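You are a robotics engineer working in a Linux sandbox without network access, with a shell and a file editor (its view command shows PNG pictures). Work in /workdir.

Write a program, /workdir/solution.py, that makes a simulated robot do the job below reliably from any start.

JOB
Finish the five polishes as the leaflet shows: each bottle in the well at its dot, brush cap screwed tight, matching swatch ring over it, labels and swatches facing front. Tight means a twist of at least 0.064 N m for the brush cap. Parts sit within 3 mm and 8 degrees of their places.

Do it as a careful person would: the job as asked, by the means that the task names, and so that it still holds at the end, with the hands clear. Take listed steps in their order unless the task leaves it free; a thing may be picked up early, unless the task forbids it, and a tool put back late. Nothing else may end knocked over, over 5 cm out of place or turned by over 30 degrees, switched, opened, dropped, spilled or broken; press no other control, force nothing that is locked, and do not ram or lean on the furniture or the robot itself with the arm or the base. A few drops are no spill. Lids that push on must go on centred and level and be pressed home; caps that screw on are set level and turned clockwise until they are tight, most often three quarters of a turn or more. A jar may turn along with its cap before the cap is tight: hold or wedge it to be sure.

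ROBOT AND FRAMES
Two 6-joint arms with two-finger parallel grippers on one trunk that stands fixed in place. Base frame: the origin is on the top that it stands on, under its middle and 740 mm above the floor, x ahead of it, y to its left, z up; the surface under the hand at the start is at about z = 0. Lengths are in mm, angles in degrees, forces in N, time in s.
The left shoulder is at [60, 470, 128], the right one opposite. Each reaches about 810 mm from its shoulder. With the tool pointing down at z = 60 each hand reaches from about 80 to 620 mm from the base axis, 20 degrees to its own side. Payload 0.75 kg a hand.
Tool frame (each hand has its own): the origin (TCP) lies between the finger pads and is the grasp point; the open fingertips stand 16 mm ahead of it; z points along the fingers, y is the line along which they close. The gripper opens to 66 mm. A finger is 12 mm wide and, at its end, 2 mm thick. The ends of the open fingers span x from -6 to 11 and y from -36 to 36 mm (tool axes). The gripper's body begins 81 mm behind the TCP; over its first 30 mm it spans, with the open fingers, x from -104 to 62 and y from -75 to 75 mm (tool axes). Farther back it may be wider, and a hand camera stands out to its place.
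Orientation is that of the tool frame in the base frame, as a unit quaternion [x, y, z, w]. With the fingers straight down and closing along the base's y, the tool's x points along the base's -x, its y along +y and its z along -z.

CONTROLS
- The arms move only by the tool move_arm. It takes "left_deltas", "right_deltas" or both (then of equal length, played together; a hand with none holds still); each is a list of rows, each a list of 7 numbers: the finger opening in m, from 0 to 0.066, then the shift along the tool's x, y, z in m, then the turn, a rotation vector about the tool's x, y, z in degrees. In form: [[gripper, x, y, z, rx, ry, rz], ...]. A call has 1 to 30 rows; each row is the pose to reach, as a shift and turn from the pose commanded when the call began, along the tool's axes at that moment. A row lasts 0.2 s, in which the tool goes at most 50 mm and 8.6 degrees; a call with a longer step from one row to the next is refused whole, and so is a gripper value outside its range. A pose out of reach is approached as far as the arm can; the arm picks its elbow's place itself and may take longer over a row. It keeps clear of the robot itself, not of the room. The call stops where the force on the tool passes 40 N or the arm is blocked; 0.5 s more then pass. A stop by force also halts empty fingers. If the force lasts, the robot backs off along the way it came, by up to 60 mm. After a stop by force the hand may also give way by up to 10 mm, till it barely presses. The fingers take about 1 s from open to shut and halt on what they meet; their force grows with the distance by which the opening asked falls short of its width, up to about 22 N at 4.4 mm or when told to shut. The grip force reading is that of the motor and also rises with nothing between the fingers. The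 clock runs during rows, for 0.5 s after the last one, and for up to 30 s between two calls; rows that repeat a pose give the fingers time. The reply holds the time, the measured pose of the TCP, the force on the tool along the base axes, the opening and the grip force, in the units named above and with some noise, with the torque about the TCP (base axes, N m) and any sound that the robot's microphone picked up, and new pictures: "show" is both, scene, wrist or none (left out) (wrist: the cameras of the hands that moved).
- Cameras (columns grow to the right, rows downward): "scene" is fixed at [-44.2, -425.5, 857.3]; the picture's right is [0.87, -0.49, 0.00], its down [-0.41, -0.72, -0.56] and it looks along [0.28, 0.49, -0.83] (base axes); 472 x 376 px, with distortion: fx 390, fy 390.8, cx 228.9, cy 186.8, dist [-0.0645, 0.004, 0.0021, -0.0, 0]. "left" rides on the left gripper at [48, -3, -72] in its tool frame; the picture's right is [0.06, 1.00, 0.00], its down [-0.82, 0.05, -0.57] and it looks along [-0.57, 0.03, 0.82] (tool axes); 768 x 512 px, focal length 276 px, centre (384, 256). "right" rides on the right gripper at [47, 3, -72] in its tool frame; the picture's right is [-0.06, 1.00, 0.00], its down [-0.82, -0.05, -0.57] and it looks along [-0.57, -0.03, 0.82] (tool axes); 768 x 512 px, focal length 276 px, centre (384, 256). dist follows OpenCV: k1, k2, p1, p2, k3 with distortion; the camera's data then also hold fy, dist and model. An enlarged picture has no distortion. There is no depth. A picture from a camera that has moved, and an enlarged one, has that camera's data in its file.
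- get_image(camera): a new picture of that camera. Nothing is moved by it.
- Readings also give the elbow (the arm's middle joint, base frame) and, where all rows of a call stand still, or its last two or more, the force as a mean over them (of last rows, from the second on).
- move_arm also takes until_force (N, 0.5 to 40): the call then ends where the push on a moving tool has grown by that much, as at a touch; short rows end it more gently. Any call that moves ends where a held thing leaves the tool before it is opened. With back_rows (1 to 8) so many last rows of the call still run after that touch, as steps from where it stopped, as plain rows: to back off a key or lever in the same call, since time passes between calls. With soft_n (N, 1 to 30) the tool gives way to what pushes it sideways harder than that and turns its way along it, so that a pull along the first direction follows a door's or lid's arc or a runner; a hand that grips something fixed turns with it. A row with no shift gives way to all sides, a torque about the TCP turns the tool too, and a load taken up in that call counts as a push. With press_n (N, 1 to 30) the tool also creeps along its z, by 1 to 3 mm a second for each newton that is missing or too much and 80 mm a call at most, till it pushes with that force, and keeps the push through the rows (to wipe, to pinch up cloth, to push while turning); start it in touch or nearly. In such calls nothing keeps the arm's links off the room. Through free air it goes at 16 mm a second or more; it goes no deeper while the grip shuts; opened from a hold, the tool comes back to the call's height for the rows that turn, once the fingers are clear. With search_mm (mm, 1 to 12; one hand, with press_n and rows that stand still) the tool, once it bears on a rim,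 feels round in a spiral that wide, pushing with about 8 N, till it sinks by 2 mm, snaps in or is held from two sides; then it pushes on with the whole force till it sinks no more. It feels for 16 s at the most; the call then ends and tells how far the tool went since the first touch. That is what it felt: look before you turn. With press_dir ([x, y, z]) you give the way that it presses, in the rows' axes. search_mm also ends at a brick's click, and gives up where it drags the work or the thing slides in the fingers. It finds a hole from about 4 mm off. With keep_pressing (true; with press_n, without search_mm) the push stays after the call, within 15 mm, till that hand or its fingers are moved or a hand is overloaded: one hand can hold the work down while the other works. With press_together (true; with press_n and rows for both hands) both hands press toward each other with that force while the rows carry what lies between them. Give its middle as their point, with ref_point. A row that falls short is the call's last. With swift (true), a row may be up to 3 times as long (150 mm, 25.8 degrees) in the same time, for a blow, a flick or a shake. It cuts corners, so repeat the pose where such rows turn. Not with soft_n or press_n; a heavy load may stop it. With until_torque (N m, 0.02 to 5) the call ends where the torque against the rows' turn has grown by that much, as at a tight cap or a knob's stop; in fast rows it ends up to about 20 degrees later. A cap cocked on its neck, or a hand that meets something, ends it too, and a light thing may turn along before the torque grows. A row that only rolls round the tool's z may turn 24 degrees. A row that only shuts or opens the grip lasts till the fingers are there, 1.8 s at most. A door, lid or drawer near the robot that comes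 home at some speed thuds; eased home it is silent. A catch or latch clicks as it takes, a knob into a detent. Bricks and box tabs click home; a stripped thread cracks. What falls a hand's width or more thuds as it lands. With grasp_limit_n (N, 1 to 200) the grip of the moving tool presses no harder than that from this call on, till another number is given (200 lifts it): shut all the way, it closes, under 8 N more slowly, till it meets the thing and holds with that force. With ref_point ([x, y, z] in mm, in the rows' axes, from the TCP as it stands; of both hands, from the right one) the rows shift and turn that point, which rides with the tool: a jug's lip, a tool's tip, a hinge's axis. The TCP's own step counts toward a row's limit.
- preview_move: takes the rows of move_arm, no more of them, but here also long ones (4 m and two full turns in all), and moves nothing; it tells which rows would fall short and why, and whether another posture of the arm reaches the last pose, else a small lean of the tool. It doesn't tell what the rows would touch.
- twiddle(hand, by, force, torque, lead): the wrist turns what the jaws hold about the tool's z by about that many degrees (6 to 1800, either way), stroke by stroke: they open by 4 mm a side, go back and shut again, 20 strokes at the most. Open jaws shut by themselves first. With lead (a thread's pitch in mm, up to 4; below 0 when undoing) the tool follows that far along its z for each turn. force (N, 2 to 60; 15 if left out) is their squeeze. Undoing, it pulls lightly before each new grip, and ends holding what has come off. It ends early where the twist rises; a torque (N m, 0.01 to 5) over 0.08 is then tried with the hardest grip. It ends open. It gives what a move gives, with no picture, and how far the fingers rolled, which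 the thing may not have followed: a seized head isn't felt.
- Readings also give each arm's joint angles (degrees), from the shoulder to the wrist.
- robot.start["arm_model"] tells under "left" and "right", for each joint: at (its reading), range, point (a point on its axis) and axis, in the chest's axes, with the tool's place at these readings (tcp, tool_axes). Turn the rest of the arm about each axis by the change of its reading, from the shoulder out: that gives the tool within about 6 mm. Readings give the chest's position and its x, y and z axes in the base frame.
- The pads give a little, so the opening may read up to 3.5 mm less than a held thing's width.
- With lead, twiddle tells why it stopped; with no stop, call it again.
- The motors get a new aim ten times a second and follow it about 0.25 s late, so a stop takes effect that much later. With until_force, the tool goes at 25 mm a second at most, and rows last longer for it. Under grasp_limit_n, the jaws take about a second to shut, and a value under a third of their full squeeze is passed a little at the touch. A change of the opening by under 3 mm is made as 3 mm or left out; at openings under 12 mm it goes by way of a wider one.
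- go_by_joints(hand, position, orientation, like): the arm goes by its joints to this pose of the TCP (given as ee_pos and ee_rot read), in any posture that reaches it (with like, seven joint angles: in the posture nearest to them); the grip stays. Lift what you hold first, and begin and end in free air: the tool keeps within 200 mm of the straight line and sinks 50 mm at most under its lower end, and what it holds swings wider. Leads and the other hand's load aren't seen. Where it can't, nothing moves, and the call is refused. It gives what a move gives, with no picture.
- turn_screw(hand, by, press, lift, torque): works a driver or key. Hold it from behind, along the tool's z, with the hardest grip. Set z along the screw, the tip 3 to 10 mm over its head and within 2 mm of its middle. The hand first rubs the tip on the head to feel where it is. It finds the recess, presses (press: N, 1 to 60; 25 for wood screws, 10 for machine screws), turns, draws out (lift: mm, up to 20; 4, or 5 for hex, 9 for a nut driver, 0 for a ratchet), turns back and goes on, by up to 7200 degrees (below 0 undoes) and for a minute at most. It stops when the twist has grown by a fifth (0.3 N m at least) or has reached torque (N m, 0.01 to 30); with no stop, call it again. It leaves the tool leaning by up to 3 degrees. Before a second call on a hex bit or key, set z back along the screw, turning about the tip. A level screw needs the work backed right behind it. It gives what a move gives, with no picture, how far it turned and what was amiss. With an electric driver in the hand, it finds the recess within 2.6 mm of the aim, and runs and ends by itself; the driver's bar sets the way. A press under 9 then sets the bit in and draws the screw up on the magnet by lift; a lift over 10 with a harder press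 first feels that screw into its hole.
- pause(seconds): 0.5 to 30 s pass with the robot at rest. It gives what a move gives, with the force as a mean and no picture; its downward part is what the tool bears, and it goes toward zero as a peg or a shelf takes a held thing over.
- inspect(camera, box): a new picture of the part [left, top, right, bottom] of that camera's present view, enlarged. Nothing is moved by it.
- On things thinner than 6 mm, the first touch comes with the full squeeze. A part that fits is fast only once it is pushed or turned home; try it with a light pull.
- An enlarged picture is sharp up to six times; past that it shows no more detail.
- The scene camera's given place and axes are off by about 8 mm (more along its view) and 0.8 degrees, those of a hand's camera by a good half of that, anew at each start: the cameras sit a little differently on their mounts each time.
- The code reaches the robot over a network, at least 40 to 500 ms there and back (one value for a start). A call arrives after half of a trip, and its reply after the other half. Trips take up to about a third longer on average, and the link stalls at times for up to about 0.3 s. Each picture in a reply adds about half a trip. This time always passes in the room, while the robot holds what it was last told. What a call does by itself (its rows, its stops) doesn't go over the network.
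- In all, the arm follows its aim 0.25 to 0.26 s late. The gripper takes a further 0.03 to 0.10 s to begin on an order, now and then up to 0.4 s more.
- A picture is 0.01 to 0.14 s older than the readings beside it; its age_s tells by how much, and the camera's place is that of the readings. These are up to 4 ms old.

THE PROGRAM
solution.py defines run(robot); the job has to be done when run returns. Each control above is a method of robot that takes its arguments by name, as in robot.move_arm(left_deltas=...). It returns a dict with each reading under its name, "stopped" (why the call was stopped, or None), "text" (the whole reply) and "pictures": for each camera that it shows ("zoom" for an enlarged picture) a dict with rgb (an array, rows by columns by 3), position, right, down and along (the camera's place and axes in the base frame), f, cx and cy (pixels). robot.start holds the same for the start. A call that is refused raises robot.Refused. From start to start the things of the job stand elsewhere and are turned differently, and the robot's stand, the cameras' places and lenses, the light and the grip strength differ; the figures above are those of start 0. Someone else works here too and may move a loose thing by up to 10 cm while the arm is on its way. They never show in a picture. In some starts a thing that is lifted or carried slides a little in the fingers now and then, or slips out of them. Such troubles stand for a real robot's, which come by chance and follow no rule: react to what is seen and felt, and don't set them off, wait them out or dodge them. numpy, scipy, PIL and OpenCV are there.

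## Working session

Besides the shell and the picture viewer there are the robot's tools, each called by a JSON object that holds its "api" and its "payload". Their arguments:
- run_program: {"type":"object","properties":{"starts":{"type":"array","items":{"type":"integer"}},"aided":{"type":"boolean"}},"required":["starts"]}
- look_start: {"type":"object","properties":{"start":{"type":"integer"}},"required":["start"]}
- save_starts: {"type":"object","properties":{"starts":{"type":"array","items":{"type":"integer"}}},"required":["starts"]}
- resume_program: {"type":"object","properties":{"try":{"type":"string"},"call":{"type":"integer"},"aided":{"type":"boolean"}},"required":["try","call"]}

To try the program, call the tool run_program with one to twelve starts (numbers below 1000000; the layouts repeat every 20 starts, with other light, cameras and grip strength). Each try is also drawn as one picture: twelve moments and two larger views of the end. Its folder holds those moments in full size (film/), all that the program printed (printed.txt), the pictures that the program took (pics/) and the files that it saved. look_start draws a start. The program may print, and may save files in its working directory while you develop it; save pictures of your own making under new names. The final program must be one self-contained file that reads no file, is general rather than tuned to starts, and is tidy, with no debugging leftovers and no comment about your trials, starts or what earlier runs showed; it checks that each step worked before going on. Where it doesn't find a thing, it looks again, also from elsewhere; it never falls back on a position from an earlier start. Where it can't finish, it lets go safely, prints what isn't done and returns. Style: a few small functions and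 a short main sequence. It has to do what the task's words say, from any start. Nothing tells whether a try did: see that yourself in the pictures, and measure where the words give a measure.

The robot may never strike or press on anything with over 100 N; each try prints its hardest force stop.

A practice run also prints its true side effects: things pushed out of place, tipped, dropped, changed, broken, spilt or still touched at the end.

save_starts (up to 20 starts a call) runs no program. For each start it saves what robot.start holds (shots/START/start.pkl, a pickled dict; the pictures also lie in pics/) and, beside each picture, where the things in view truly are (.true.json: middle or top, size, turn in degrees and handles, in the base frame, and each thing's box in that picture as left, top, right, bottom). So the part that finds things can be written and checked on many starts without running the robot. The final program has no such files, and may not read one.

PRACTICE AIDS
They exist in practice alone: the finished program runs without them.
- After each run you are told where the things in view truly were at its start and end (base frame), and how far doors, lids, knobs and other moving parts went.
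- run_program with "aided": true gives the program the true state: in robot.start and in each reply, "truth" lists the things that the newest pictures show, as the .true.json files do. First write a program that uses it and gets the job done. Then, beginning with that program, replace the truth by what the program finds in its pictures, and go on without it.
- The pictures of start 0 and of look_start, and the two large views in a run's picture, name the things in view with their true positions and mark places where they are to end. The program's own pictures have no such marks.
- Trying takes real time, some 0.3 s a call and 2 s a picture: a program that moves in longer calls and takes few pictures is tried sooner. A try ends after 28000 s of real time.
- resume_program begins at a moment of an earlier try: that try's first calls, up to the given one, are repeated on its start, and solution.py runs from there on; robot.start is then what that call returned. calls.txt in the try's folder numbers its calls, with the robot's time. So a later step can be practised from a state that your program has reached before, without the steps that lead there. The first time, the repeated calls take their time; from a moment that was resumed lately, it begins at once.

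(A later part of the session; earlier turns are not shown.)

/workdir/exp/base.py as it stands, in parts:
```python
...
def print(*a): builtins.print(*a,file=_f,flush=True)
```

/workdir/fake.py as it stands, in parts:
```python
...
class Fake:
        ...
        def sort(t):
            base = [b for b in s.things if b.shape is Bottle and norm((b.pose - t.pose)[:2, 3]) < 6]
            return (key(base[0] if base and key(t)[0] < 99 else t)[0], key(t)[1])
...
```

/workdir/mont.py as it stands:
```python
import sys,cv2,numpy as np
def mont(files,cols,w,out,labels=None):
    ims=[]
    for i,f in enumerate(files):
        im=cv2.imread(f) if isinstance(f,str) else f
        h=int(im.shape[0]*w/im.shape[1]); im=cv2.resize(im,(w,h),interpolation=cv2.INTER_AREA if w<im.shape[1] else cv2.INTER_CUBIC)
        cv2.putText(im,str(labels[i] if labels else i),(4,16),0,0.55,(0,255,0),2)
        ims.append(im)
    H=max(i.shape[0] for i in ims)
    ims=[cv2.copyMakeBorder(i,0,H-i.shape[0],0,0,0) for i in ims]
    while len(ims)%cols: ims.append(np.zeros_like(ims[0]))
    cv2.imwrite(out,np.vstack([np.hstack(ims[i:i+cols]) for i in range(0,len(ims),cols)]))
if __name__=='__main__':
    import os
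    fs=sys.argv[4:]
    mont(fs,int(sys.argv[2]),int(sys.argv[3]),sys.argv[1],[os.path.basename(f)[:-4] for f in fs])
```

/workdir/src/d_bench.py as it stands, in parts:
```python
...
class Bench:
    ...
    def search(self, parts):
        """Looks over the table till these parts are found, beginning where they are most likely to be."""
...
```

```bash
cd /workdir && grep -h PECK runs/019*/log.txt | awk '{print $5,$6}' | sort | uniq -c; cut -c1-170 runs/019_start130/log.txt | grep -e PECK -e 'lined' -e hovering -e RIM -e ===== | sed -n 6,75p
```

```text
     15 A in
     44 A no
      9 B in
     53 B no
 224 c157 v37 ===== seat_cap red
 248 c176 v40 hovering [1.45 0.41 9.92] felt inf
 251 c179 v41 PECK B no steep 59 felt [ 2.39 -0.36 -0.68] seen [ 2.87 -0.37 -0.74] tilts 1.01 0.38
 253 c181 v42 hovering [-0.7   0.65 10.25] felt -0.61
 257 c186 v42 lined up 3 [-0.29  1.47] over 6.42
 258 c188 v43 PECK A no steep 59 felt [ 1.84  1.98 -0.15] seen [ 2.37  1.28 -0.56] tilts 1.33 0.61
 260 c190 v44 hovering [ 1.42 -0.3   9.97] felt -0.58
 263 c193 v45 PECK B no steep 60 felt [1.11 0.43 0.16] seen [ 1.3  -0.64 -0.84] tilts 1.22 1.80
 265 c195 v46 hovering [ 0.89 -0.57  6.48] felt -0.61
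 270 c200 v46 lined up 3 [ 0.22 -0.05] over 2.17
 271 c202 v47 PECK A no steep 61 felt [ 1.3   0.69 -0.16] seen [ 2.62  0.88 -0.8 ] tilts 0.25 0.29
 272 c204 v48 hovering [ 1.03  2.28 11.95] felt -0.56
 276 c207 v49 PECK B in steep 58 felt [ 1.03 -0.35 -4.44] seen [ 1.15 -0.09 -5.32] tilts 0.41 1.08
 281 c212 v50 RIM 42.36 [0.52 0.44 5.73] 0.55 0.74
 281 c212 v50 ===== seat_cap yellow
 305 c227 v53 hovering [-0.88 -0.53 10.27] felt inf
 310 c232 v53 lined up 3 [-0.52  0.16] over 1.65
 311 c234 v54 PECK A no steep 52 felt [-0.48  0.28 -0.7 ] seen [-0.29  0.23 -0.73] tilts 1.79 0.28
 313 c236 v55 hovering [ 0.23 -1.6   7.92] felt -0.41
 315 c239 v56 PECK B no steep 53 felt [0.82 0.72 0.27] seen [ 0.5  -0.64 -0.79] tilts 0.55 1.99
 317 c241 v57 hovering [0.39 0.22 6.88] felt -0.63
 322 c246 v57 lined up 3 [ 1.32 -0.15] over 3.80
 323 c248 v58 PECK A no steep 53 felt [ 1.64 -1.41 -0.12] seen [ 1.54 -1.4  -0.45] tilts 1.03 0.18
 325 c250 v59 hovering [ 0.77 -0.63  5.79] felt -0.67
 328 c253 v60 PECK B no steep 53 felt [ 0.25 -0.4   0.06] seen [ 1.2  -0.1  -0.51] tilts 0.25 0.26
 329 c255 v61 hovering [ 0.99 -0.72  1.82] felt -0.34
 334 c260 v61 lined up 3 [-0.26 -0.92] over 4.37
 335 c262 v62 PECK A no steep 55 felt [ 0.17  0.21 -0.37] seen [ 0.01 -0.78 -0.72] tilts 2.15 0.80
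 336 c264 v63 hovering [-1.6  -0.65  7.71] felt -0.62
 339 c267 v64 PECK B no steep 54 felt [ 1.61 -0.13  0.25] seen [ 1.99 -0.04 -0.37] tilts 2.34 0.30
 341 c269 v65 hovering [1.58 0.08 6.86] felt -0.60
 346 c274 v65 lined up 3 [ 0.39 -0.33] over 4.17
 347 c276 v66 PECK A no steep 54 felt [ 0.47 -0.41  0.3 ] seen [ 2.31 -0.75 -0.55] tilts 0.80 0.57
 349 c278 v67 hovering [ 1.41 -0.54  7.47] felt -0.61
 352 c281 v68 PECK B in steep 53 felt [ 0.22  0.12 -4.11] seen [ 0.51  0.05 -5.2 ] tilts 0.13 1.20
 357 c286 v69 RIM 42.10 [0.44 0.33 5.49] 0.21 0.21
 357 c286 v69 ===== seat_cap teal
 379 c300 v72 hovering [ 0.78 -0.47  9.94] felt inf
 381 c302 v72 lined up 1 [-0.3   0.08] over 1.58
 382 c304 v73 PECK A in steep 35 felt [-0.92  0.31 -4.22] seen [ 0.61 -0.46 -4.91] tilts 0.56 2.30
 388 c309 v74 RIM 42.66 [0.48 0.88 5.12] 0.28 0.92
 388 c309 v74 ===== seat_cap purple
 411 c326 v77 hovering [ 0.22 -0.02 11.26] felt inf
 415 c329 v78 PECK B in steep 34 felt [ 0.39  0.51 -4.57] seen [-0.38  0.01 -5.19] tilts 0.16 0.98
 420 c334 v79 RIM 42.48 [0.1  0.26 6.46] 0.44 1.92
 420 c334 v79 ===== seat_cap pink
 422 c336 v79 ===== seat_cap pink
 424 c338 v79 ===== seat_cap pink
 425 c340 v79 ===== seat_cap pink
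 427 c342 v79 ===== seat_cap pink
 429 c344 v79 ===== seat_cap pink
 436 c349 v79 ===== screw_cap purple
 439 c351 v80 RIM 43.12 [0.   0.59 5.6 ] 0.59 1.77
 490 c374 v81 RIM 36.59 [-0.04 -1.37 -1.99] 0.74 1.98
 490 c374 v81 ===== screw_cap teal
 498 c377 v82 RIM 44.34 [-0.16  1.3   4.96] 0.43 1.28
 550 c400 v83 RIM 36.52 [ 0.   -1.19 -1.58] 0.71 1.96
 550 c400 v83 ===== screw_cap yellow
 557 c403 v84 RIM 43.14 [0.01 0.61 5.6 ] 0.45 0.31
 611 c427 v85 RIM 35.45 [ 0.02 -0.26 -1.  ] 0.91 0.37
 611 c427 v85 ===== screw_cap red
 619 c430 v86 RIM 43.22 [0.18 0.63 5.8 ] 0.50 1.25
 676 c451 v87 RIM 36.59 [-0.42 -1.76 -2.51] 0.74 1.39
 676 c451 v87 ===== hang_ring red
 744 c490 v93 ===== hang_ring yellow
 815 c531 v99 ===== hang_ring teal
 845 c553 v102 ===== hang_ring purple
```

```bash
cd /workdir && ls -la exp | head -30; grep -l search_mm exp/* src_old/* 2>/dev/null; for d in runs/01[1-8]*; do echo "== $d"; wc -l $d/calls.txt | cut -d' ' -f1; grep -c search_mm $d/calls.txt; grep -c press_n $d/calls.txt; done 2>/dev/null | paste - - - -; grep -l search_mm runs/*/calls.txt
```

```text
total 56
drwxr-xr-x  2 agent agent 4096 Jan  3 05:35 .
drwxr-xr-x 12 agent agent 4096 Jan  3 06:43 ..
-rw-r--r--  1 agent agent 1944 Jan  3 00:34 base.py
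-rw-r--r--  1 agent agent 1238 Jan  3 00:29 e1.py
-rw-r--r--  1 agent agent 1585 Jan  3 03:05 e11.py
-rw-r--r--  1 agent agent 1498 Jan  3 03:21 e12.py
-rw-r--r--  1 agent agent  893 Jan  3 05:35 e14.py
-rw-r--r--  1 agent agent 1543 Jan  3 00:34 e2.py
-rw-r--r--  1 agent agent 1336 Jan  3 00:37 e3.py
-rw-r--r--  1 agent agent 1111 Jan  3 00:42 e4.py
-rw-r--r--  1 agent agent 1585 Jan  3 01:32 e5.py
-rw-r--r--  1 agent agent  969 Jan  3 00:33 kin.py
-rw-r--r--  1 agent agent  808 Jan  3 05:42 mk_peck.py
-rw-r--r--  1 agent agent 2915 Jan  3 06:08 peck_body.py
== runs/011_start105	218	0	0
== runs/012_start105	351	0	0
== runs/013_start104	433	0	0
== runs/014_start5	112	0	0
== runs/015_start104	328	0	0
== runs/016_start104	398	0	0
== runs/017_start104	319	0	0
== runs/018_start104	315	0	0
```

```bash
cd /workdir && head -c 700 runs/019_start130/calls.txt; echo; tail -3 runs/018_start104/calls.txt | cut -c1-300; for f in exp/e4.py exp/e5.py exp/e11.py exp/e12.py exp/peck_body.py exp/mk_peck.py; do echo "--- $f"; cat $f; done; grep -n -i -e search_mm -e press_n src_old/* | cut -c1-200
```

```text
1 3.2 s move_arm
2 6.0 s move_arm
3 6.1 s get_image
4 8.1 s move_arm
5 8.1 s get_image
6 10.7 s move_arm
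7 10.8 s get_image
8 15.0 s move_arm
9 15.1 s get_image
10 17.7 s move_arm
11 17.8 s get_image
12 22.2 s move_arm
13 25.2 s move_arm
14 25.3 s get_image
15 26.9 s move_arm
16 27.0 s get_image
17 29.6 s move_arm
18 29.6 s get_image
19 33.8 s move_arm
20 33.9 s get_image
21 36.6 s move_arm
22 36.6 s get_image
23 38.5 s move_arm
24 38.6 s get_image
25 41.4 s move_arm
26 41.4 s get_image
27 43.7 s move_arm
28 43.8 s get_image
29 45.4 s move_arm
30 45.5 s get_image
31 51.5 s move_arm
32 52.4 s move_arm
33 52.5 s get_image
34 58.5 s move_arm
35 62.3 s move_arm
36 62.3 s get_image
37 66.4 s move
313 568.3 s move_arm
314 568.5 s inspect
315 568.8 s get_image
--- exp/e4.py
def run(robot):
    L,R=Arm(robot,'left'),Arm(robot,'right')
    T=robot.start['truth']
    rack=[t for t in T if 'rack' in t['name']][0]; c=np.array(rack['centre'])
    mid=lambda n: np.mean([t['centre'] for t in T if n in t['name']],0)
    b=mid('bottle'); g=(mid('ring')+mid('cap'))/2
    L.go([250,330,200],DOWN,1); R.go([250,-330,200],DOWN,1)
    for A,s in ((L,1),(R,-1)):
        x=c[0]; y=s*max(s*c[1]+40,70)
        for p,Q in [([x-20,y,170],DOWN),([x-30,y,90],DOWN),([x-50,y,130],Rz(-s*70)@DOWN),([x-50,y+s*20,130],Rz(s*40)@DOWN),([x-50,y-s*60,130],Rz(-s*60)@Ry(-25)@DOWN),([x-60,y,150],Rz(-s*150)@DOWN),([x-60,y,150],Ry(-20)@DOWN)]:
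            A.go(p,Q,1); A.pic()
        m=b if s>0 else g
        for p,Q in [([m[0],m[1],190],DOWN),([m[0]-20,m[1],120],Rz(-s*90)@DOWN),([m[0]-20,m[1],130],Rz(-s*178)@DOWN),([m[0],m[1],130],DOWN)]:
            A.go(p,Q,1); A.pic()
    R.go([200,-110,130],DOWN,2)
    L.go([200,130,160],Rz(-90)@DOWN,1)
    L.go([200,70,200],Rz(-90)@Ry(-55)@DOWN,1); L.pic()
    R.go([200,-110,130],Rz(90)@DOWN,1); L.pic()
    R.go([200,-110,130],Rz(170)@DOWN,1); L.pic()
    dump()
--- exp/e5.py
def run(robot):
    rng=np.random.default_rng(0); D=[]
    side='right'; R=Arm(robot,side); K=Kin(robot.start,side)
    for p0 in [np.array([300,-20,120.]),np.array([280,-330,130.])]:
        r=robot.go_by_joints(hand=side,position=list(p0),orientation=[0,1,0,0]); R.read(r)
        q0=K.ik(p0,DOWN,R.q[J]); cur=[p0,DOWN,q0]
        def play(qs,tag,**kw):
            rows=[]
            for q in qs:
                p,Q=K.fk(q); rows.append([0.066,*map(float,cur[1].T@(p-cur[0])/1e3),*map(float,rv(cur[1].T@Q))])
            r=robot.move_arm(right_deltas=rows,**kw); R.read(r); cur[:]=[p,Q,qs[-1]]
            qm=K.ik(R.p,R.R,R.q[J]); Jm=K.fk(qm,True)[2]
            F=np.array(r.get('right_mean force',R.F)); tau=Jm[:3].T@F*180/np.pi/1e3+Jm[3:].T@np.array(r['right_torque'])
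            D.append(dict(tag=tag,p0=p0,cmd=qs[-1],q=qm,qr=R.q[J],tau=tau,p=R.p,t=r['t']))
        def ramp(d,n,tag,hold=0):
            q=cur[2]; play([q+d*(i+1)/n for i in range(n)]+[q+d]*hold,tag)
        play([q0],'rest')
        S=np.array([1,1,-1,1,1,1.])
        for sg in (1,-1):
            ramp(sg*S*2.5,5,'pre')
            for k in range(10): ramp(sg*S*.06,1,'creep%d'%sg)
        for j in (1,2,0,3,4):
            e=np.eye(6)[j]
            for sg in (-1,1):
                ramp(sg*e*2.2,3,'one%d'%j)
                for k in range(3): ramp(sg*e*.12,1,'single%d'%j)
        for n in (1,4,12):
            for k in range(6):
                ramp((-1)**k*S*(2.2+rng.random(6)*.5)*(1 if n>1 else .8),n,'ramp%d'%n)
                if k<2: ramp(0*S,2,'wait')
    pickle.dump(D,open('log.pkl','wb'))
--- exp/e11.py
import numpy as np
def run(robot):
    f=open('log.txt','w')
    def P(*a): print(*a,file=f,flush=True)
    def rep(tag,r): P(tag,r['t'],r['left_ee_pos'],'j6',r['left_joint angles'][6],'F',r['left_force'],'T',r['left_torque'],'gap',r['left_finger_gap'],r['left_grip_force'],r['stopped'],'|',[l for l in r['text'].split('\n') if not l.startswith(('left_','right_','t:','chest'))])
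    def truth():
        r=robot.get_image(camera='scene')
        for th in r['truth']:
            if ('cap' in th['name'] or 'bottle' in th['name'] or 'rack' in th['name']) and abs(th['centre'][1]-160)<(110 if 'rack' in th['name'] else 30): P('    ',th['name'][6:],th['centre'],th['yaw'],th['tilt'],th['foot_top_z'],{k:v for k,v in th.items() if k not in ('name','centre','size','yaw','tilt','foot_top_z','box')})
    def roll(g,a,n,**o): return robot.move_arm(left_deltas=[[g,0,0,0,0,0,a*(i+1)/n] for i in range(n)],**o)
    rep('start',robot.start); truth()
    for stroke in range(3):
        j=robot.pause(seconds=.5)['left_joint angles'][6]
        rep('back',roll(.03,-150-j,14))
        rep('grip',roll(0,0,2)); truth()
        for k in range(5):
            r=roll(0,60,8,until_torque=.1); rep('roll',r); truth()
            if r['stopped']: break
        rep('pause',robot.pause(seconds=.5))
        rep('open',roll(.03,0,2)); truth()
    j=robot.pause(seconds=.5)['left_joint angles'][6]
    rep('back',roll(.03,-60-j,14))
    rep('twiddle',robot.twiddle(hand='left',by=90,force=15,torque=.1,lead=3)); truth()
    rep('twiddle',robot.twiddle(hand='left',by=90,force=15,torque=.075)); truth()
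--- exp/e12.py
import numpy as np
def run(robot):
    f=open('log.txt','w')
    def P(*a): print(*a,file=f,flush=True)
    def rep(tag,r): P(tag,r['t'],r['left_ee_pos'],'j6',r['left_joint angles'][6],'F',r['left_force'],'Tz',r['left_torque'][2],'gap',r['left_finger_gap'],r['stopped'],'|',[l for l in r['text'].split('\n') if not l.startswith(('left','right_','t:','chest'))]); return r
    def truth():
        r=robot.get_image(camera='scene')
        P('      ',[(th['name'][6:10],th['centre'],th['yaw'],th['tilt']) for th in r['truth'] if ('cap' in th['name'] or 'bottle' in th['name'] or 'rack' in th['name']) and abs(th['centre'][1]-160)<(140 if 'rack' in th['name'] else 30)])
    def roll(g,a,n,dz=0,**o): return robot.move_arm(left_deltas=[[g,0,0,dz*(i+1)/n/1000,0,0,a*(i+1)/n] for i in range(n)],**o)
    def tz():
        P('   Tz', [robot.pause(seconds=.5)['left_torque'][2] for _ in range(8)])
    rep('start',robot.start); truth()
    for stroke in range(3):
        j=robot.pause(seconds=.5)['left_joint angles'][6]
        rep('back',roll(.026,-(160-j),14))
        rep('grip',roll(0,0,2)); truth()
        r=rep('roll',roll(0,300,30,2.2,until_torque=.08)); truth(); tz()
        if r['stopped']: break
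        rep('open',roll(.026,0,2))
    for k in range(10):
        rep('more',roll(0,4,1)); truth(); tz()
    rep('open',roll(.026,0,2)); truth()
    rep('grip',roll(0,0,2)); truth()
    for k in range(4):
        rep('undo',roll(0,-4,1)); truth(); tz()
    rep('open',roll(.026,0,2)); truth()
--- exp/peck_body.py
def _run(robot):
    v=S['v']; side=v['side']
    arm=Arm.__new__(Arm); arm.robot=robot; arm.side=side; arm.sign=-1
    arm.chain=Chain({'arm_model':S['model'],'chest position':S['chest']},side)
    arm.errors=np.array(S['errors']); arm.stand=v['tool']@inv(arm.chain.pose(v['q']+arm.errors)); arm.mount=inv(v['tool'])@v['camera']
    arm.opening=0; arm.load=None
    r=robot.get_image(camera=side); arm.read(robot.start)
    arm.given_mount=inv(arm.chain.pose(arm.q))@camera_of(r['pictures'][side]); arm.aim=S['aim']; arm.trim=np.zeros(6)
    lean=tilt_of(arm.pose@DOWN)
    base=frame(-np.array(S['miss']))@arm.pose      # rim at 78
    at=lambda rim,dx=0,dy=0: frame((dx,dy,rim-78))@base
    point=put(inv(grasp(Cap,0,round(lean/5)*5)),(0,0,0))
    def state(tag):
        DBG.note(tag,put(arm.pose,point)-put(at(0),point),offset(base,arm.pose)[3:],arm.reply[side+'_force'])
    def truth():
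        r=robot.get_image(camera=side); p=put(arm.pose,point)
        arm.q=arm.chain.joints(camera_of(r['pictures'][side])@inv(arm.given_mount))
        DBG.views.append(dict(side=side,camera=arm.pose@arm.mount,tool=arm.pose,gap=arm.gap,call=DBG.calls,q=arm.q))
        th=[th for th in r['truth'] if ('cap' in th['name'] or 'polish' in th['name']) and norm(np.array(th['centre'][:2])-p[:2])<25]
        DBG.note('      ',[(t['centre'],t['tilt']) for t in th])
        return abs(th[0]['centre'][2]-th[1]['centre'][2])
    def zoom():
        v=View({'rgb':np.zeros((8,8,3),'u1'),'f':276,'cx':384,'cy':256},arm.pose@arm.mount)
        u,w=v.pixels(put(arm.pose,point)); w=w+5
        r=robot.inspect(camera=side,box=[int(u-128),int(w-85),int(u+128),int(w+85)]); p=r['pictures']['zoom']
        arm.q=arm.chain.joints(camera_of(p)@inv(arm.given_mount))
        DBG.views.append(dict(side=side,camera=arm.pose@arm.mount,tool=arm.pose,gap=arm.gap,call=DBG.calls,q=arm.q,zoom=p))
    arm.shift(at(60,-1.3),3); arm.settle(at(60,-1.3),1.2,point)
    dx,dy=.3,0
    arm.shift(at(52,dx,dy),3); arm.settle(at(52,dx,dy),1.2,point)
    arm.dip(point,put(at(47,dx,dy),point),6); state('peck'); zoom(); h=truth()
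    def wrist(dx,dy):
        t=put(at(0,dx,dy),point)
        r=least_squares(lambda s:(put(arm.posed(arm.q+(0,0,0,*s,0)),point)-t)[:2],np.zeros(2)).x
        return arm.posed(arm.q+(0,0,0,*r,0))
    for path in ([(.3,y) for y in np.linspace(0,1.5,5)],[(.3,y) for y in np.linspace(1.5,-1.5,8)],[(.3,y) for y in np.linspace(-1.5,0,5)],[(x,0) for x in np.linspace(.3,-.5,4)],[(x,0) for x in np.linspace(-.5,-1.3,4)],[(x,0) for x in np.linspace(-1.3,-2.1,4)],[(x,0) for x in np.linspace(-2.1,-3,4)],
                 [(-1.4+r*np.cos(a),r*np.sin(a)) for a,r in zip(np.arange(26)*.6,np.linspace(2,.3,26))]):
        arm.follow([wrist(*p) for p in path],touching=True); state('slid to %.1f %.1f'%path[-1]); zoom(); h=truth()
        if h<25: break
    arm.shift(at(39,-1.4,0),2,touching=True); state('home'); zoom(); truth()
--- exp/mk_peck.py
import pickle, sys, re, numpy as np, base64
run, view_i, errors, miss = sys.argv[1], int(sys.argv[2]), eval(sys.argv[3]), eval(sys.argv[4])
src=''.join(open(f'src/{n}.py').read() for n in ('a_shapes','b_vision','c_arm','d_bench','e_job','z_dbg'))
log=pickle.load(open(f'runs/{run}/log.pkl','rb')); v=log['views'][view_i]
start=pickle.load(open('shots/%d/start.pkl'%(int(run.split('start')[1])%20),'rb'))
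m=[m for m in log['moves'] if m['side']==v['side'] and m['t']<float(sys.argv[5])][-1]
state=dict(aim=m['aims'][-1],way=eval(sys.argv[6]),v=v,errors=errors,miss=miss,model=start['arm_model'],chest=start['chest position'])
src+='''
import base64
S=pickle.loads(base64.b64decode(%r))
'''%base64.b64encode(pickle.dumps(state)).decode()
src+=open('exp/peck_body.py').read()
open('solution.py','w').write(src)
```

```bash
cd /workdir && cut -c1-150 runs/019_start121/log.txt | sed -n 1,200p | grep -v spot | awk '/stand_bottle purple/{f=1} f' | head -42; echo; grep -h calibrated runs/019*/log.txt | cut -c14-170
```

```text
 101 c62 v19 ===== stand_bottle purple
 101 c62 v19 PLAN purple bottle 0 3.44 left lean 0.00 [-29.21  17.34 109.54   0.4   54.27 132.4 ]
 105 c64 v20 see purple bottle 0.92 [-2.12  0.45  0.39  0.02  0.57 -0.76]
 108 c67 v20 settle 2 [-0.79 -0.53  2.13]
 110 c69 v20 settle 1 [-0.17  0.51  1.49]
 112 c70 v20 gap 28.90 [-0.56  0.67  1.59 -0.08 -0.22 -0.21]
 114 c71 v20 END 3.38 [-62.09  56.38  44.28   0.72  80.46  30.37]
 117 c73 v21 in hand purple bottle 0.89 [ 0.2   0.05  1.32 -0.14  0.13 -0.27]
 117 c73 v21 see rack 0.85 [ 0.15 -0.53  0.75 -0.05 -0.07  0.15]
 121 c76 v21 settle 2 [-0.23  0.29 -2.31]
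 122 c77 v21 lowered 3.70 [ 0.46 -1.49  7.33] [2.7, -6.3, 14.7]
 122 c77 v21 TROUBLE the purple bottle does not go in
 125 c79 v21 ===== stand_bottle purple
 125 c79 v21 END 6.42 [-62.14  56.13  44.83   0.77  79.97  29.9 ]
 126 c81 v22 in hand purple bottle 0.87 [-0.   -0.01  0.02 -0.02 -0.03 -0.03]
 126 c81 v22 see rack 0.87 [ 0.03 -0.08 -0.01 -0.   -0.03 -0.01]
 128 c83 v22 settle 1 [0.01 0.43 1.27]
 130 c84 v22 lowered 3.70 [ 0.86 -1.47  7.24] [1.7, -4.7, 16.0]
 130 c84 v22 TROUBLE the purple bottle does not go in
 133 c86 v22 ===== stand_bottle purple
 133 c86 v22 END 6.53 [-62.16  56.15  44.8    0.81  80.    29.85]
 134 c88 v23 in hand purple bottle 0.84 [-0.04 -0.01  0.01 -0.03  0.05  0.02]
 134 c88 v23 see rack 0.83 [ 0.06  0.13 -0.25 -0.08 -0.04 -0.04]
 136 c90 v23 settle 1 [-0.3   0.23  1.64]
 138 c91 v23 lowered 3.70 [ 0.9  -1.61  7.67] [1.8, -5.1, 16.5]
 138 c91 v23 TROUBLE the purple bottle does not go in
 140 c93 v23 ===== stand_bottle purple
 140 c93 v23 END 6.70 [-62.16  56.13  44.88   0.81  79.88  29.92]
 142 c95 v24 in hand purple bottle 0.84 [ 0.01 -0.03  0.04 -0.02 -0.05 -0.02]
 142 c95 v24 see rack 0.81 [-0.03 -0.04  0.07 -0.12 -0.01 -0.02]
 143 c96 v24 settle 0 [-0.46  0.82  0.57]
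 145 c97 v24 lowered 3.70 [ 0.83 -1.48  7.24] [1.4, -3.5, 16.1]
 145 c97 v24 TROUBLE the purple bottle does not go in
 148 c99 v24 ===== stand_bottle purple
 148 c99 v24 END 6.97 [-62.18  56.15  44.84   0.85  79.93  29.89]
 149 c101 v25 in hand purple bottle 0.86 [ 0.01 -0.02 -0.02 -0.03  0.01 -0.19]
 149 c101 v25 see rack 0.81 [ 0.12 -0.18  0.27 -0.09 -0.01  0.02]
 152 c104 v25 settle 2 [-0.82  0.58  1.17]
 154 c105 v25 lowered 3.70 [ 1.99 -3.38  8.36] [3.3, -6.8, 16.0]
 154 c105 v25 TROUBLE the purple bottle does not go in
 156 c107 v25 ===== stand_bottle purple
 156 c107 v25 END 7.04 [-62.2   56.11  44.85   0.87  79.93  29.66]

alibrated right 6 [ 0.03 -0.07 -0.41  0.42  2.11  2.53] [ 0.72  1.29 -0.07] [ 0.   -0.    1.24  0.36  0.26 -0.  ] [306.33  48.92] -92.85
calibrated left 6 [ 0.04 -0.34  0.21 -0.72 -0.86  1.07] [-1.12  2.1   7.43] [-5.32 -1.18 -1.68 -0.11 -0.06  0.56] [312.12  47.06] -93.41
alibrated right 5 [-0.11  0.05  0.16  1.81 -0.97 -1.2 ] [ 3.5  -1.41 -0.29] [ 0.02 -0.   -3.17 -0.01 -0.57 -0.  ] [283.4   49.96] -78.78
calibrated left 6 [ 0.14 -0.55 -0.3  -4.1  -2.35 -3.26] [-2.45  0.73  2.4 ] [-1.69  1.42 -6.21  0.13 -0.35  1.65] [286.41  40.3 ] -80.43
alibrated right 5 [ 0.06  0.22 -0.14 -1.58  1.16 -1.04] [-0.29  2.67  0.44] [-0.   -0.   -0.48 -0.09  0.13 -0.  ] [224.01  15.77] 86.89
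alibrated left 5 [-0.11  0.96 -0.34  2.49  1.44 -1.24] [-8.4   6.57  1.81] [-2.54 -1.81  8.63 -0.52  0.81 -1.13] [226.26  22.09] 88.02
alibrated right 6 [ 0.09  0.33 -0.64 -1.16  1.74  1.97] [-8.56 -1.33  8.6 ] [ 0.01 -0.01 -3.27 -0.23 -0.35 -0.  ] [299.28  38.31] -83.59
calibrated left 5 [-0.19 -0.    0.7   4.64  0.43 -0.39] [ 7.26 -0.22 -6.52] [-6.83 -3.   -3.44  0.03 -0.55 -1.54] [304.91  49.53] -82.05
alibrated right 5 [-0.22  0.16 -1.32  3.98  1.26 -0.77] [ 2.52  4.01 -3.38] [-0.    0.   -0.92  0.19  0.09 -0.  ] [305.85  68.89] -71.06
calibrated left 6 [-0.07 -0.38  0.34  0.19  0.16 -5.13] [ 8.66 -0.7  -4.88] [-2.98 -2.14 -2.72 -0.17 -0.24  1.93] [311.05  60.56] -73.00
alibrated right 5 [ 0.25 -0.17 -0.03 -4.69 -1.99  4.05] [ 0.06 -4.36  2.95] [ 0.01 -0.    2.11  0.33  0.44 -0.  ] [347.24 -25.66] -82.87
alibrated left 5 [ 0.06 -0.31  0.49 -0.21 -1.94  2.06] [-5.81  2.49  0.21] [13.62 -6.83 -1.78 -0.12 -0.2  -0.93] [333.88 -13.41] -81.93
alibrated right 5 [-0.07  0.21 -0.11  1.39 -0.3  -1.16] [ 1.46  0.66 -1.34] [ 0.   -0.    1.74  0.11  0.13  0.  ] [321.9  -56.75] 90.12
alibrated left 5 [-0.11  0.54 -0.51  2.48  0.39  0.63] [-7.41  1.36  4.47] [-7.37  0.9   3.66 -0.06  0.43 -0.52] [329.81 -54.64] 90.64
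alibrated right 5 [-0.13 -0.12 -0.57  1.44 -2.58 -2.77] [ 7.22 -6.38 -7.88] [-0.   -0.   -0.95 -0.02  0.06  0.  ] [350.31  65.33] -103.19
alibrated left 5 [-0.04 -0.7   0.88  1.06  0.49  0.56] [-6.56  0.65  3.74] [13.24 -3.73 -3.44  0.12 -0.14  0.45] [337.6   66.41] -103.64
```

```bash
cd /workdir && python3 mont.py view/m.png 2 640 runs/019_start121/v021.jpg runs/019_start121/v018.jpg runs/019_start136/v021.jpg runs/019_start125/v019.jpg; grep -h -B4 -A1 -m2 'does not go in' runs/019_start{123,125,136}/log.txt | cut -c1-140
```

```text
  82 c46 v17 in hand pink bottle 0.88 [ 0.37 -0.16  0.96 -0.18  0.17  0.45]
  82 c46 v17 see rack 0.71 [ 0.93  0.57  0.83 -0.02 -0.22 -0.22]
  88 c52 v17 settle 4 [-0.38 -0.69 -0.6 ]
  90 c53 v17 lowered 3.70 [-1.47 -0.82  6.9 ] [-0.5, 3.8, 16.1]
  90 c53 v17 TROUBLE the pink bottle does not go in
  93 c55 v17 ===== stand_bottle pink
--
  94 c57 v18 in hand pink bottle 0.91 [-0.14  0.22  0.12  0.49  0.09  0.37]
  94 c57 v18 see rack 0.63 [ 0.06 -0.04 -0.48 -0.11 -0.08 -0.01]
  95 c58 v18 settle 0 [-0.6   0.44  1.  ]
  97 c59 v18 lowered 3.70 [ 0.35 -0.67  8.15] [-1.0, 0.4, 15.2]
  97 c59 v18 TROUBLE the pink bottle does not go in
 100 c61 v18 ===== stand_bottle pink
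--
  94 c51 v19 in hand pink bottle 0.92 [-0.74  0.    0.26  0.02  0.39  0.6 ]
  94 c51 v19 see rack 0.77 [ 0.58 -0.07  0.78 -0.19 -0.09  0.09]
 100 c56 v19 settle 4 [ 0.56 -0.34  0.32]
 102 c57 v19 lowered 3.70 [-0.23 -0.25  6.37] [3.5, -2.6, 13.2]
 102 c57 v19 TROUBLE the pink bottle does not go in
 105 c59 v19 ===== stand_bottle pink
--
 106 c61 v20 in hand pink bottle 0.91 [-0.03  0.03 -0.03  0.05  0.09  0.31]
 106 c61 v20 see rack 0.78 [-0.21  0.07 -0.7  -0.35 -0.04 -0.02]
 108 c62 v20 settle 0 [ 0.7   0.41 -0.82]
 110 c63 v20 lowered 3.70 [ 0.13 -0.63  7.55] [1.0, -1.4, 15.7]
 110 c63 v20 TROUBLE the pink bottle does not go in
 113 c65 v20 ===== stand_bottle pink
--
 125 c72 v20 gap 28.90 [ 0.4  -0.55  0.62  0.04  0.02  0.22]
 132 c75 v21 in hand yellow bottle 0.86 [ 0.13 -0.19 -2.18  0.08 -1.03  0.03]
 133 c76 v21 settle 0 [ 0.11  0.74 -1.89]
 134 c77 v21 lowered -3 [ 0.22 -1.53  5.38] [1.1, -4.9, 13.7]
 134 c77 v21 TROUBLE the yellow bottle does not go in
 138 c79 v21 ===== stand_bottle yellow
 140 c81 v22 in hand yellow bottle 0.83 [ 0.06 -0.06  0.04 -0.09 -0.08  0.13]
 143 c83 v22 settle 1 [-0.87 -0.01  1.14]
 144 c84 v22 lowered -3 [ 0.76 -0.5   5.44] [0.6, -1.2, 14.5]
 144 c84 v22 TROUBLE the yellow bottle does not go in
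 147 c86 v22 ===== stand_bottle yellow
```

View /workdir/view/m.png

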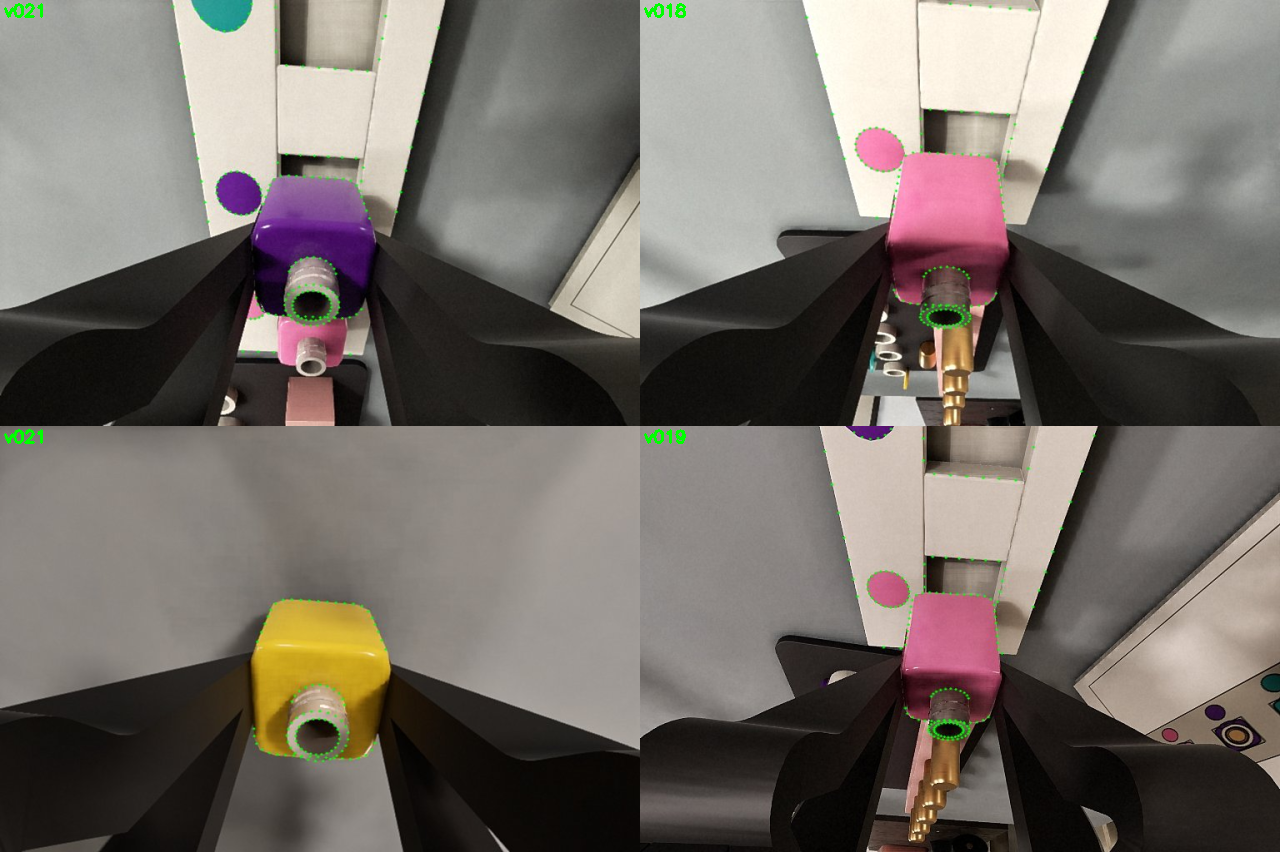

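```bash
cd /workdir && grep -n -A32 'def lower\|def insert\|def place' src_old/e_job.py | head -90; grep -n -A26 'def follow' src_old/c_arm.py; grep -h -e lowered -e 'sunk' -e 'insert' runs/010*/log.txt | head -20 | cut -c1-120
```

```text
48:def lower(arm, tool, entry, point):
49-    arm.settle(raised(tool, entry + 3), .6, point)
50-    arm.shift(raised(tool, -2), 3, touching=True)
51-    for attempt in range(3):
52-        miss = put(arm.pose, point) - put(tool, point)
53-        DBG.note('lowered', miss, offset(tool, arm.pose)[3:], arm.reply[arm.side + '_force'])  #DBG
54-        if miss[2] < 1.5:
55-            break
56-        DBG.snap(arm)  #DBG
57-        return miss[2]
58-    return miss[2]
59-
60-
61-def release(arm, part):
62-    arm.grip(part.shape.width + 10)
63-    arm.load = None
64-    arm.shift(arm.within_reach(raised(arm.pose, 42)), 8)
65-
66-
67:def place(bench, arm, part, hold, goal, entry, sight=None):
68-    tool = raised(goal @ hold, entry + 12)
69-    if part.shape is not Bottle and sight:
70-        back = tool[:3, 0] * (1, 1, 0)
71-        tool = frame(-back / norm(back) * 20 * max(0, 1 - tilt_of(tool @ DOWN) / 35)) @ tool
72-    arm.travel(arm.within_reach(tool))
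73-    view = arm.look()
74-    hold = in_hand(arm, view, part, hold)
75-    if sight:
76-        seen = sight(view)
77-        goal = seen @ spin(yaw_of(inv(seen) @ goal)) if part.shape is Cap else seen
78-    left = lower(arm, goal @ hold, entry, put(inv(hold), (0, 0, 0)))
79-    part.pose = arm.pose @ inv(hold)
80-    release(arm, part)
81-    arm.grip(Fingers.open)
82-    view = arm.look()
83-    pose, fit = track(view, part.shape, part.colour, [part.pose], 5, (3, 3, 3, 3, 3, 3), 21 if sight else -9)
84-    DBG.note('placed', part, fit, offset(goal, pose))  #DBG
85-    part.pose = pose
86-
87-
88-def relay_spot(bench, part):
89-    x = np.clip(bench.rack[0, 3] - 100, 130, 200)
90-    return frame((x, 0, 0), (0, 0, -90))
91-
92-
93-def bring(bench, part, goal, entry, sight):
94-    for attempt in range(4):
95-        if part.pose is None:
96-            return
97-        way, direct = bench.plan(part, goal), True
98-        if way is None:
99-            way, direct = bench.plan(part, relay_spot(bench, part)), False
97:    def follow(self, poses, touching=False, **options):
98-        """Takes the tool through the poses, aiming past each by the joints' sag and friction. Tells of a stop."""
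99-        for first in range(0, len(poses), 26):
100-            before, q, lag, aims = self.q, self.q, self.aim - self.q, []
101-            for pose in poses[first:first + 26]:
102-                goal = self.joints(pose)
103-                sag, band = self.chain.play(goal)
104-                share = np.clip(abs(goal - q) / .12, 0, 1)
105-                lag = lag + share * (sag + self.trim + band * np.sign(goal - q) - lag)
106-                q = goal
107-                aims.append(q + lag)
108-            aim = self.aim  #DBG
109-            self.send(aims, **options)
110-            DBG.move(self, before, aim, aims, q, touching)  #DBG
111-            if self.reply["stopped"]:
112-                self.aim = self.q
113-                return self.reply["stopped"]
114-            if not touching:
115-                self.trim += .35 * np.clip(q - self.q, -.5, .5) * (abs(q - before) > .12)
116-        return None
117-
118-    def send(self, aims, **options):
119-        start, steps = self.chain.pose(self.aim), [np.zeros(6)]
120-        for self.aim in aims:
121-            step = offset(start, self.chain.pose(self.aim))
122-            if norm(step[3:] - steps[-1][3:]) > 8.4 or norm(step[:3] - steps[-1][:3]) > 49:
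123-                steps.append((step + steps[-1]) / 2)
  72 c43 v14 lowered [-0.27  0.16  0.79] [ 0.17 -0.34  0.12] [-2.0, 7.1, 7.4]
 108 c68 v17 lowered [-0.78 -0.2   0.67] [-0.07  0.1  -0.4 ] [1.2, -7.2, 13.5]
 149 c96 v21 lowered [-0.4   0.83  0.39] [ 0.42 -0.07  0.09] [0.2, -2.6, 9.3]
 198 c127 v26 lowered [0.01 0.51 0.36] [ 0.08 -0.34  0.33] [0.3, -0.4, 10.2]
 227 c144 v29 lowered [ 0.5  -0.11  1.4 ] [-0.2  -0.15  0.08] [-0.5, 2.3, 6.4]
 278 c181 v38 lowered [0.19 4.24 8.72] [ 0.23 -1.14 -0.3 ] [2.2, 4.6, 11.5]
 456 c225 v44 lowered [0.86 0.26 0.2 ] [-0.15 -0.33  0.13] [-1.3, -1.3, 12.0]
 503 c256 v47 lowered [-1.23 -1.1   1.46] [-0.24 -0.06  0.06] [-1.2, 0.0, 14.0]
 536 c276 v50 lowered [0.17 2.8  9.44] [-0.84 -0.69 -0.28] [0.5, 5.0, 18.2]
 702 c313 v56 lowered [0.18 1.77 0.53] [0.61 0.14 0.11] [2.9, 6.4, 14.5]
 733 c335 v59 lowered [-0.76  0.17  6.78] [ 0.3  -0.19 -0.07] [1.2, -1.7, 18.0]
 922 c370 v65 lowered [-0.69  1.69 -1.01] [ 0.17 -0.01  0.07] [-0.7, -0.1, 6.2]
  91 c58 v18 lowered [0.01 0.28 0.88] [-0.2   0.16  0.52] [3.8, -6.2, 8.6]
 118 c79 v21 lowered [-0.24 -0.51  0.93] [-0.42 -0.02 -0.3 ] [2.1, -3.9, 17.5]
 149 c103 v25 lowered [-0.41  0.34  0.89] [-0.01  0.16 -0.43] [1.1, -0.8, 12.8]
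 170 c121 v28 lowered [ 0.46 -0.48  0.58] [-0.38 -0.25 -0.01] [1.8, -0.8, 15.1]
 209 c149 v35 lowered [0.1  3.1  2.99] [-0.24 -0.95  0.21] [6.1, 10.6, 11.5]
 419 c184 v41 lowered [-0.63 -1.59 -1.67] [ 0.06  0.06 -0.09] [1.6, 8.2, 10.3]
 452 c209 v44 lowered [-0.4  -1.55  0.71] [ 0.63 -0.03  0.21] [0.3, 0.8, 8.9]
 479 c228 v47 lowered [4.08 2.21 9.17] [-0.86 -1.12 -0.15] [1.9, 7.5, 17.9]
```

```bash
cd /workdir && cut -c1-150 runs/018_start104/log.txt | head -40; python3 - <<'EOF'
import re,glob,numpy as np
R=[]
for f in sorted(glob.glob('runs/019*/log.txt')):
    for l in open(f):
        if 'PECK' in l:
            m=re.search(r'PECK (.) (..) steep (\d+) felt \[(.*?)\] seen \[(.*?)\] tilts (\S+) (\S+)',l)
            R.append((m[1],m[2]=='in',int(m[3]),np.array(m[4].split(),float),np.array(m[5].split(),float),float(m[6]),float(m[7])))
for lo,hi in((0,38),(38,48),(48,56),(56,90)):
    for k in 'AB':
        S=[r for r in R if lo<=r[2]<hi and r[0]==k]; N=[r for r in S if not r[1]]
        if N: print(lo,hi,k,len(S),'in',sum(r[1] for r in S),'felt med',np.median([r[3] for r in N],0).round(1),'sd',np.std([r[3] for r in N],0).round(1),'seen med',np.median([r[4] for r in N],0).round(1),'tilt cap',np.median([r[5] for r in N]),'bottle',np.median([r[6] for r in N]))
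print(np.sort([np.hypot(*r[4][:2]) for r in R if not r[1]]).round(1))
EOF
```

```text
 535 c2 v-1 settle 0 [-0.01  0.   -1.27] [-0.01 -0.    0.05]
 537 c4 v-1 settle 1 [ 0.61 -0.07  0.43] [0.13 0.11 0.22]
 543 c10 v-1 lined up 5 [-0.21 -0.66 -0.04] over 5.48
 544 c11 v-1 peck [ 0.57  0.84 46.39] [ 0.29 -0.12 -0.27] [-2.9, -8.6, 8.9]
 544 c13 v1        [([220.0, 20.0, 32.0], 0), ([222.0, 21.0, 59.0], 0)]
 546 c14 v1 slid to 0.3 1.5 [ 1.08  2.03 46.  ] [ 0.25 -0.35 -0.5 ] [0.2, 4.6, 12.3]
 546 c16 v3        [([220.0, 20.0, 33.0], 0), ([222.0, 22.0, 59.0], 1)]
 549 c17 v3 slid to 0.3 -1.5 [ 0.88  1.26 46.03] [ 0.54 -0.36 -0.07] [2.3, 8.8, 8.6]
 549 c19 v5        [([220.0, 20.0, 32.0], 0), ([222.0, 21.0, 59.0], 1)]
 552 c20 v5 slid to 0.3 0.0 [ 0.94  0.97 46.04] [ 0.53 -0.48 -0.07] [1.5, 5.1, 7.9]
 552 c22 v7        [([220.0, 20.0, 32.0], 0), ([222.0, 21.0, 59.0], 1)]
 554 c23 v7 slid to -0.5 0.0 [ 0.78  0.12 46.15] [ 0.67 -0.37  0.03] [-1.3, -4.2, 6.2]
 554 c25 v9        [([220.0, 20.0, 32.0], 0), ([222.0, 20.0, 59.0], 1)]
 556 c26 v9 slid to -1.3 0.0 [ 0.37 -0.43 46.04] [ 0.8  -0.14  0.12] [0.0, -1.3, 9.0]
 556 c28 v11        [([220.0, 19.0, 32.0], 0), ([222.0, 20.0, 59.0], 1)]
 558 c29 v11 slid to -2.1 0.0 [ 0.31 -0.33 45.93] [ 0.81 -0.02  0.12] [-0.8, -7.4, 5.7]
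 558 c31 v13        [([220.0, 19.0, 32.0], 0), ([222.0, 20.0, 59.0], 1)]
 560 c32 v13 slid to -3.0 0.0 [ 0.17 -0.35 46.  ] [0.84 0.45 0.23] [1.9, 6.6, 11.3]
 560 c34 v15        [([220.0, 19.0, 32.0], 0), ([221.0, 20.0, 59.0], 2)]
 566 c35 v15 slid to -1.6 0.2 [ 0.28  1.01 45.97] [0.5  0.46 0.27] [-0.1, -4.2, 8.8]
 566 c37 v17        [([220.0, 20.0, 32.0], 0), ([222.0, 21.0, 59.0], 2)]
 568 c38 v17 home [ 0.67  1.76 46.61] [-0.68 -0.1   0.3 ] [3.7, 13.0, 6.0]
 568 c40 v19        [([220.0, 20.0, 33.0], 1), ([222.0, 22.0, 59.0], 1)]
 568 c40 v19 END
0 38 A 29 in 9 felt med [ 0.2 -0.  -0.2] sd [0.7 1.  0.6] seen med [ 1.  0. -1.] tilt cap 0.42000000000000004 bottle 1.125
0 38 B 32 in 6 felt med [ 0.6  0.5 -0.6] sd [1.5 1.5 1. ] seen med [ 0.4  0.5 -1.2] tilt cap 0.69 bottle 1.25
38 48 A 20 in 5 felt med [ 0.9  0.1 -0.2] sd [1.2 0.7 0.7] seen med [ 1.6 -0.1 -1.2] tilt cap 0.81 bottle 0.93
38 48 B 17 in 1 felt med [ 2.2  0.6 -0.3] sd [1.2 1.1 0.7] seen med [ 1.7  0.7 -1.1] tilt cap 0.745 bottle 1.31
48 56 A 6 in 0 felt med [ 0.3 -0.3 -0. ] sd [0.7 0.7 0.4] seen med [ 0.5 -0.8 -0.6] tilt cap 1.4 bottle 0.375
48 56 B 9 in 1 felt med [1.4 0.  0. ] sd [0.7 0.6 0.6] seen med [ 2.3 -0.4 -1. ] tilt cap 1.805 bottle 0.99
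56 90 A 4 in 1 felt med [ 1.3  0.7 -0.2] sd [2.3 0.8 0.9] seen med [ 2.4  0.9 -0.8] tilt cap 1.33 bottle 0.39
56 90 B 4 in 1 felt med [ 2.4 -0.4 -0.5] sd [0.6 0.5 0.4] seen med [ 2.  -0.6 -0.7] tilt cap 1.01 bottle 1.02
[ 0.3  0.4  0.4  0.5  0.7  0.7  0.7  0.7  0.7  0.7  0.8  0.8  0.8  0.8
  0.8  0.8  0.8  0.9  0.9  0.9  0.9  0.9  0.9  1.   1.   1.   1.   1.
  1.1  1.1  1.2  1.2  1.2  1.2  1.2  1.3  1.3  1.3  1.3  1.4  1.4  1.4
  1.4  1.4  1.5  1.5  1.5  1.5  1.5  1.6  1.6  1.8  1.8  1.8  1.9  1.9
  1.9  2.   2.   2.   2.   2.   2.1  2.1  2.1  2.1  2.1  2.1  2.1  2.1
  2.2  2.3  2.3  2.3  2.3  2.3  2.4  2.4  2.4  2.6  2.6  2.7  2.7  2.8
  2.8  2.8  2.8  2.9  2.9  3.   3.1  3.1  3.4  3.6  3.7  4.7 10.2]
```

```bash
cd /workdir && for d in runs/019*; do awk -v d=${d: -3} '/PECK/{p=$0} /=====/{s=$5} /RIM/{if(s=="seat_cap" && p ~ / no /) print d, $3, "|", substr(p,index(p,"seen")), "|", substr($0,index($0,"RIM"))}' $d/log.txt; done | cut -c1-150
```

```text
123 v117 | seen [ 1.64  0.99 -1.48] tilts 1.05 0.76 | RIM 49.67 [3.55 3.18 9.06] 4.07 0.91
123 v134 | seen [ 0.38 -0.74 -0.95] tilts 0.47 1.18 | RIM 45.79 [ 0.26 -3.21  4.84] 1.09 1.94
123 v137 | seen [ 0.38 -0.74 -0.95] tilts 0.47 1.18 | RIM 47.29 [ 0.93 -4.82  3.59] 1.01 1.99
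123 v165 | seen [ 1.26 -0.35 -1.58] tilts 0.60 2.56 | RIM 42.79 [ 1.25 -0.97  4.45] 0.36 1.41
123 v184 | seen [-0.67  0.2  -3.17] tilts 3.52 0.83 | RIM 39.07 [-2.18  4.3  10.25] 7.04 0.72
136 v55 | seen [-1.21  0.56  0.89] tilts 0.88 1.30 | RIM 43.16 [0.   1.68 4.54] 0.45 2.36
136 v74 | seen [-1.65  1.6  -0.88] tilts 0.64 2.07 | RIM 44.56 [-0.44  0.14  9.26] 8.03 1.72
```

```bash
cd /workdir && python3 mont.py view/m.png 3 480 runs/019_start123/v117.jpg runs/019_start123/v134.jpg runs/019_start123/v184.jpg runs/019_start136/v055.jpg runs/019_start136/v074.jpg runs/019_start121/v071.jpg runs/019_start125/v060.jpg runs/019_start132/v049.jpg runs/019_start124/v069.jpg
```

```text
(no output)
```

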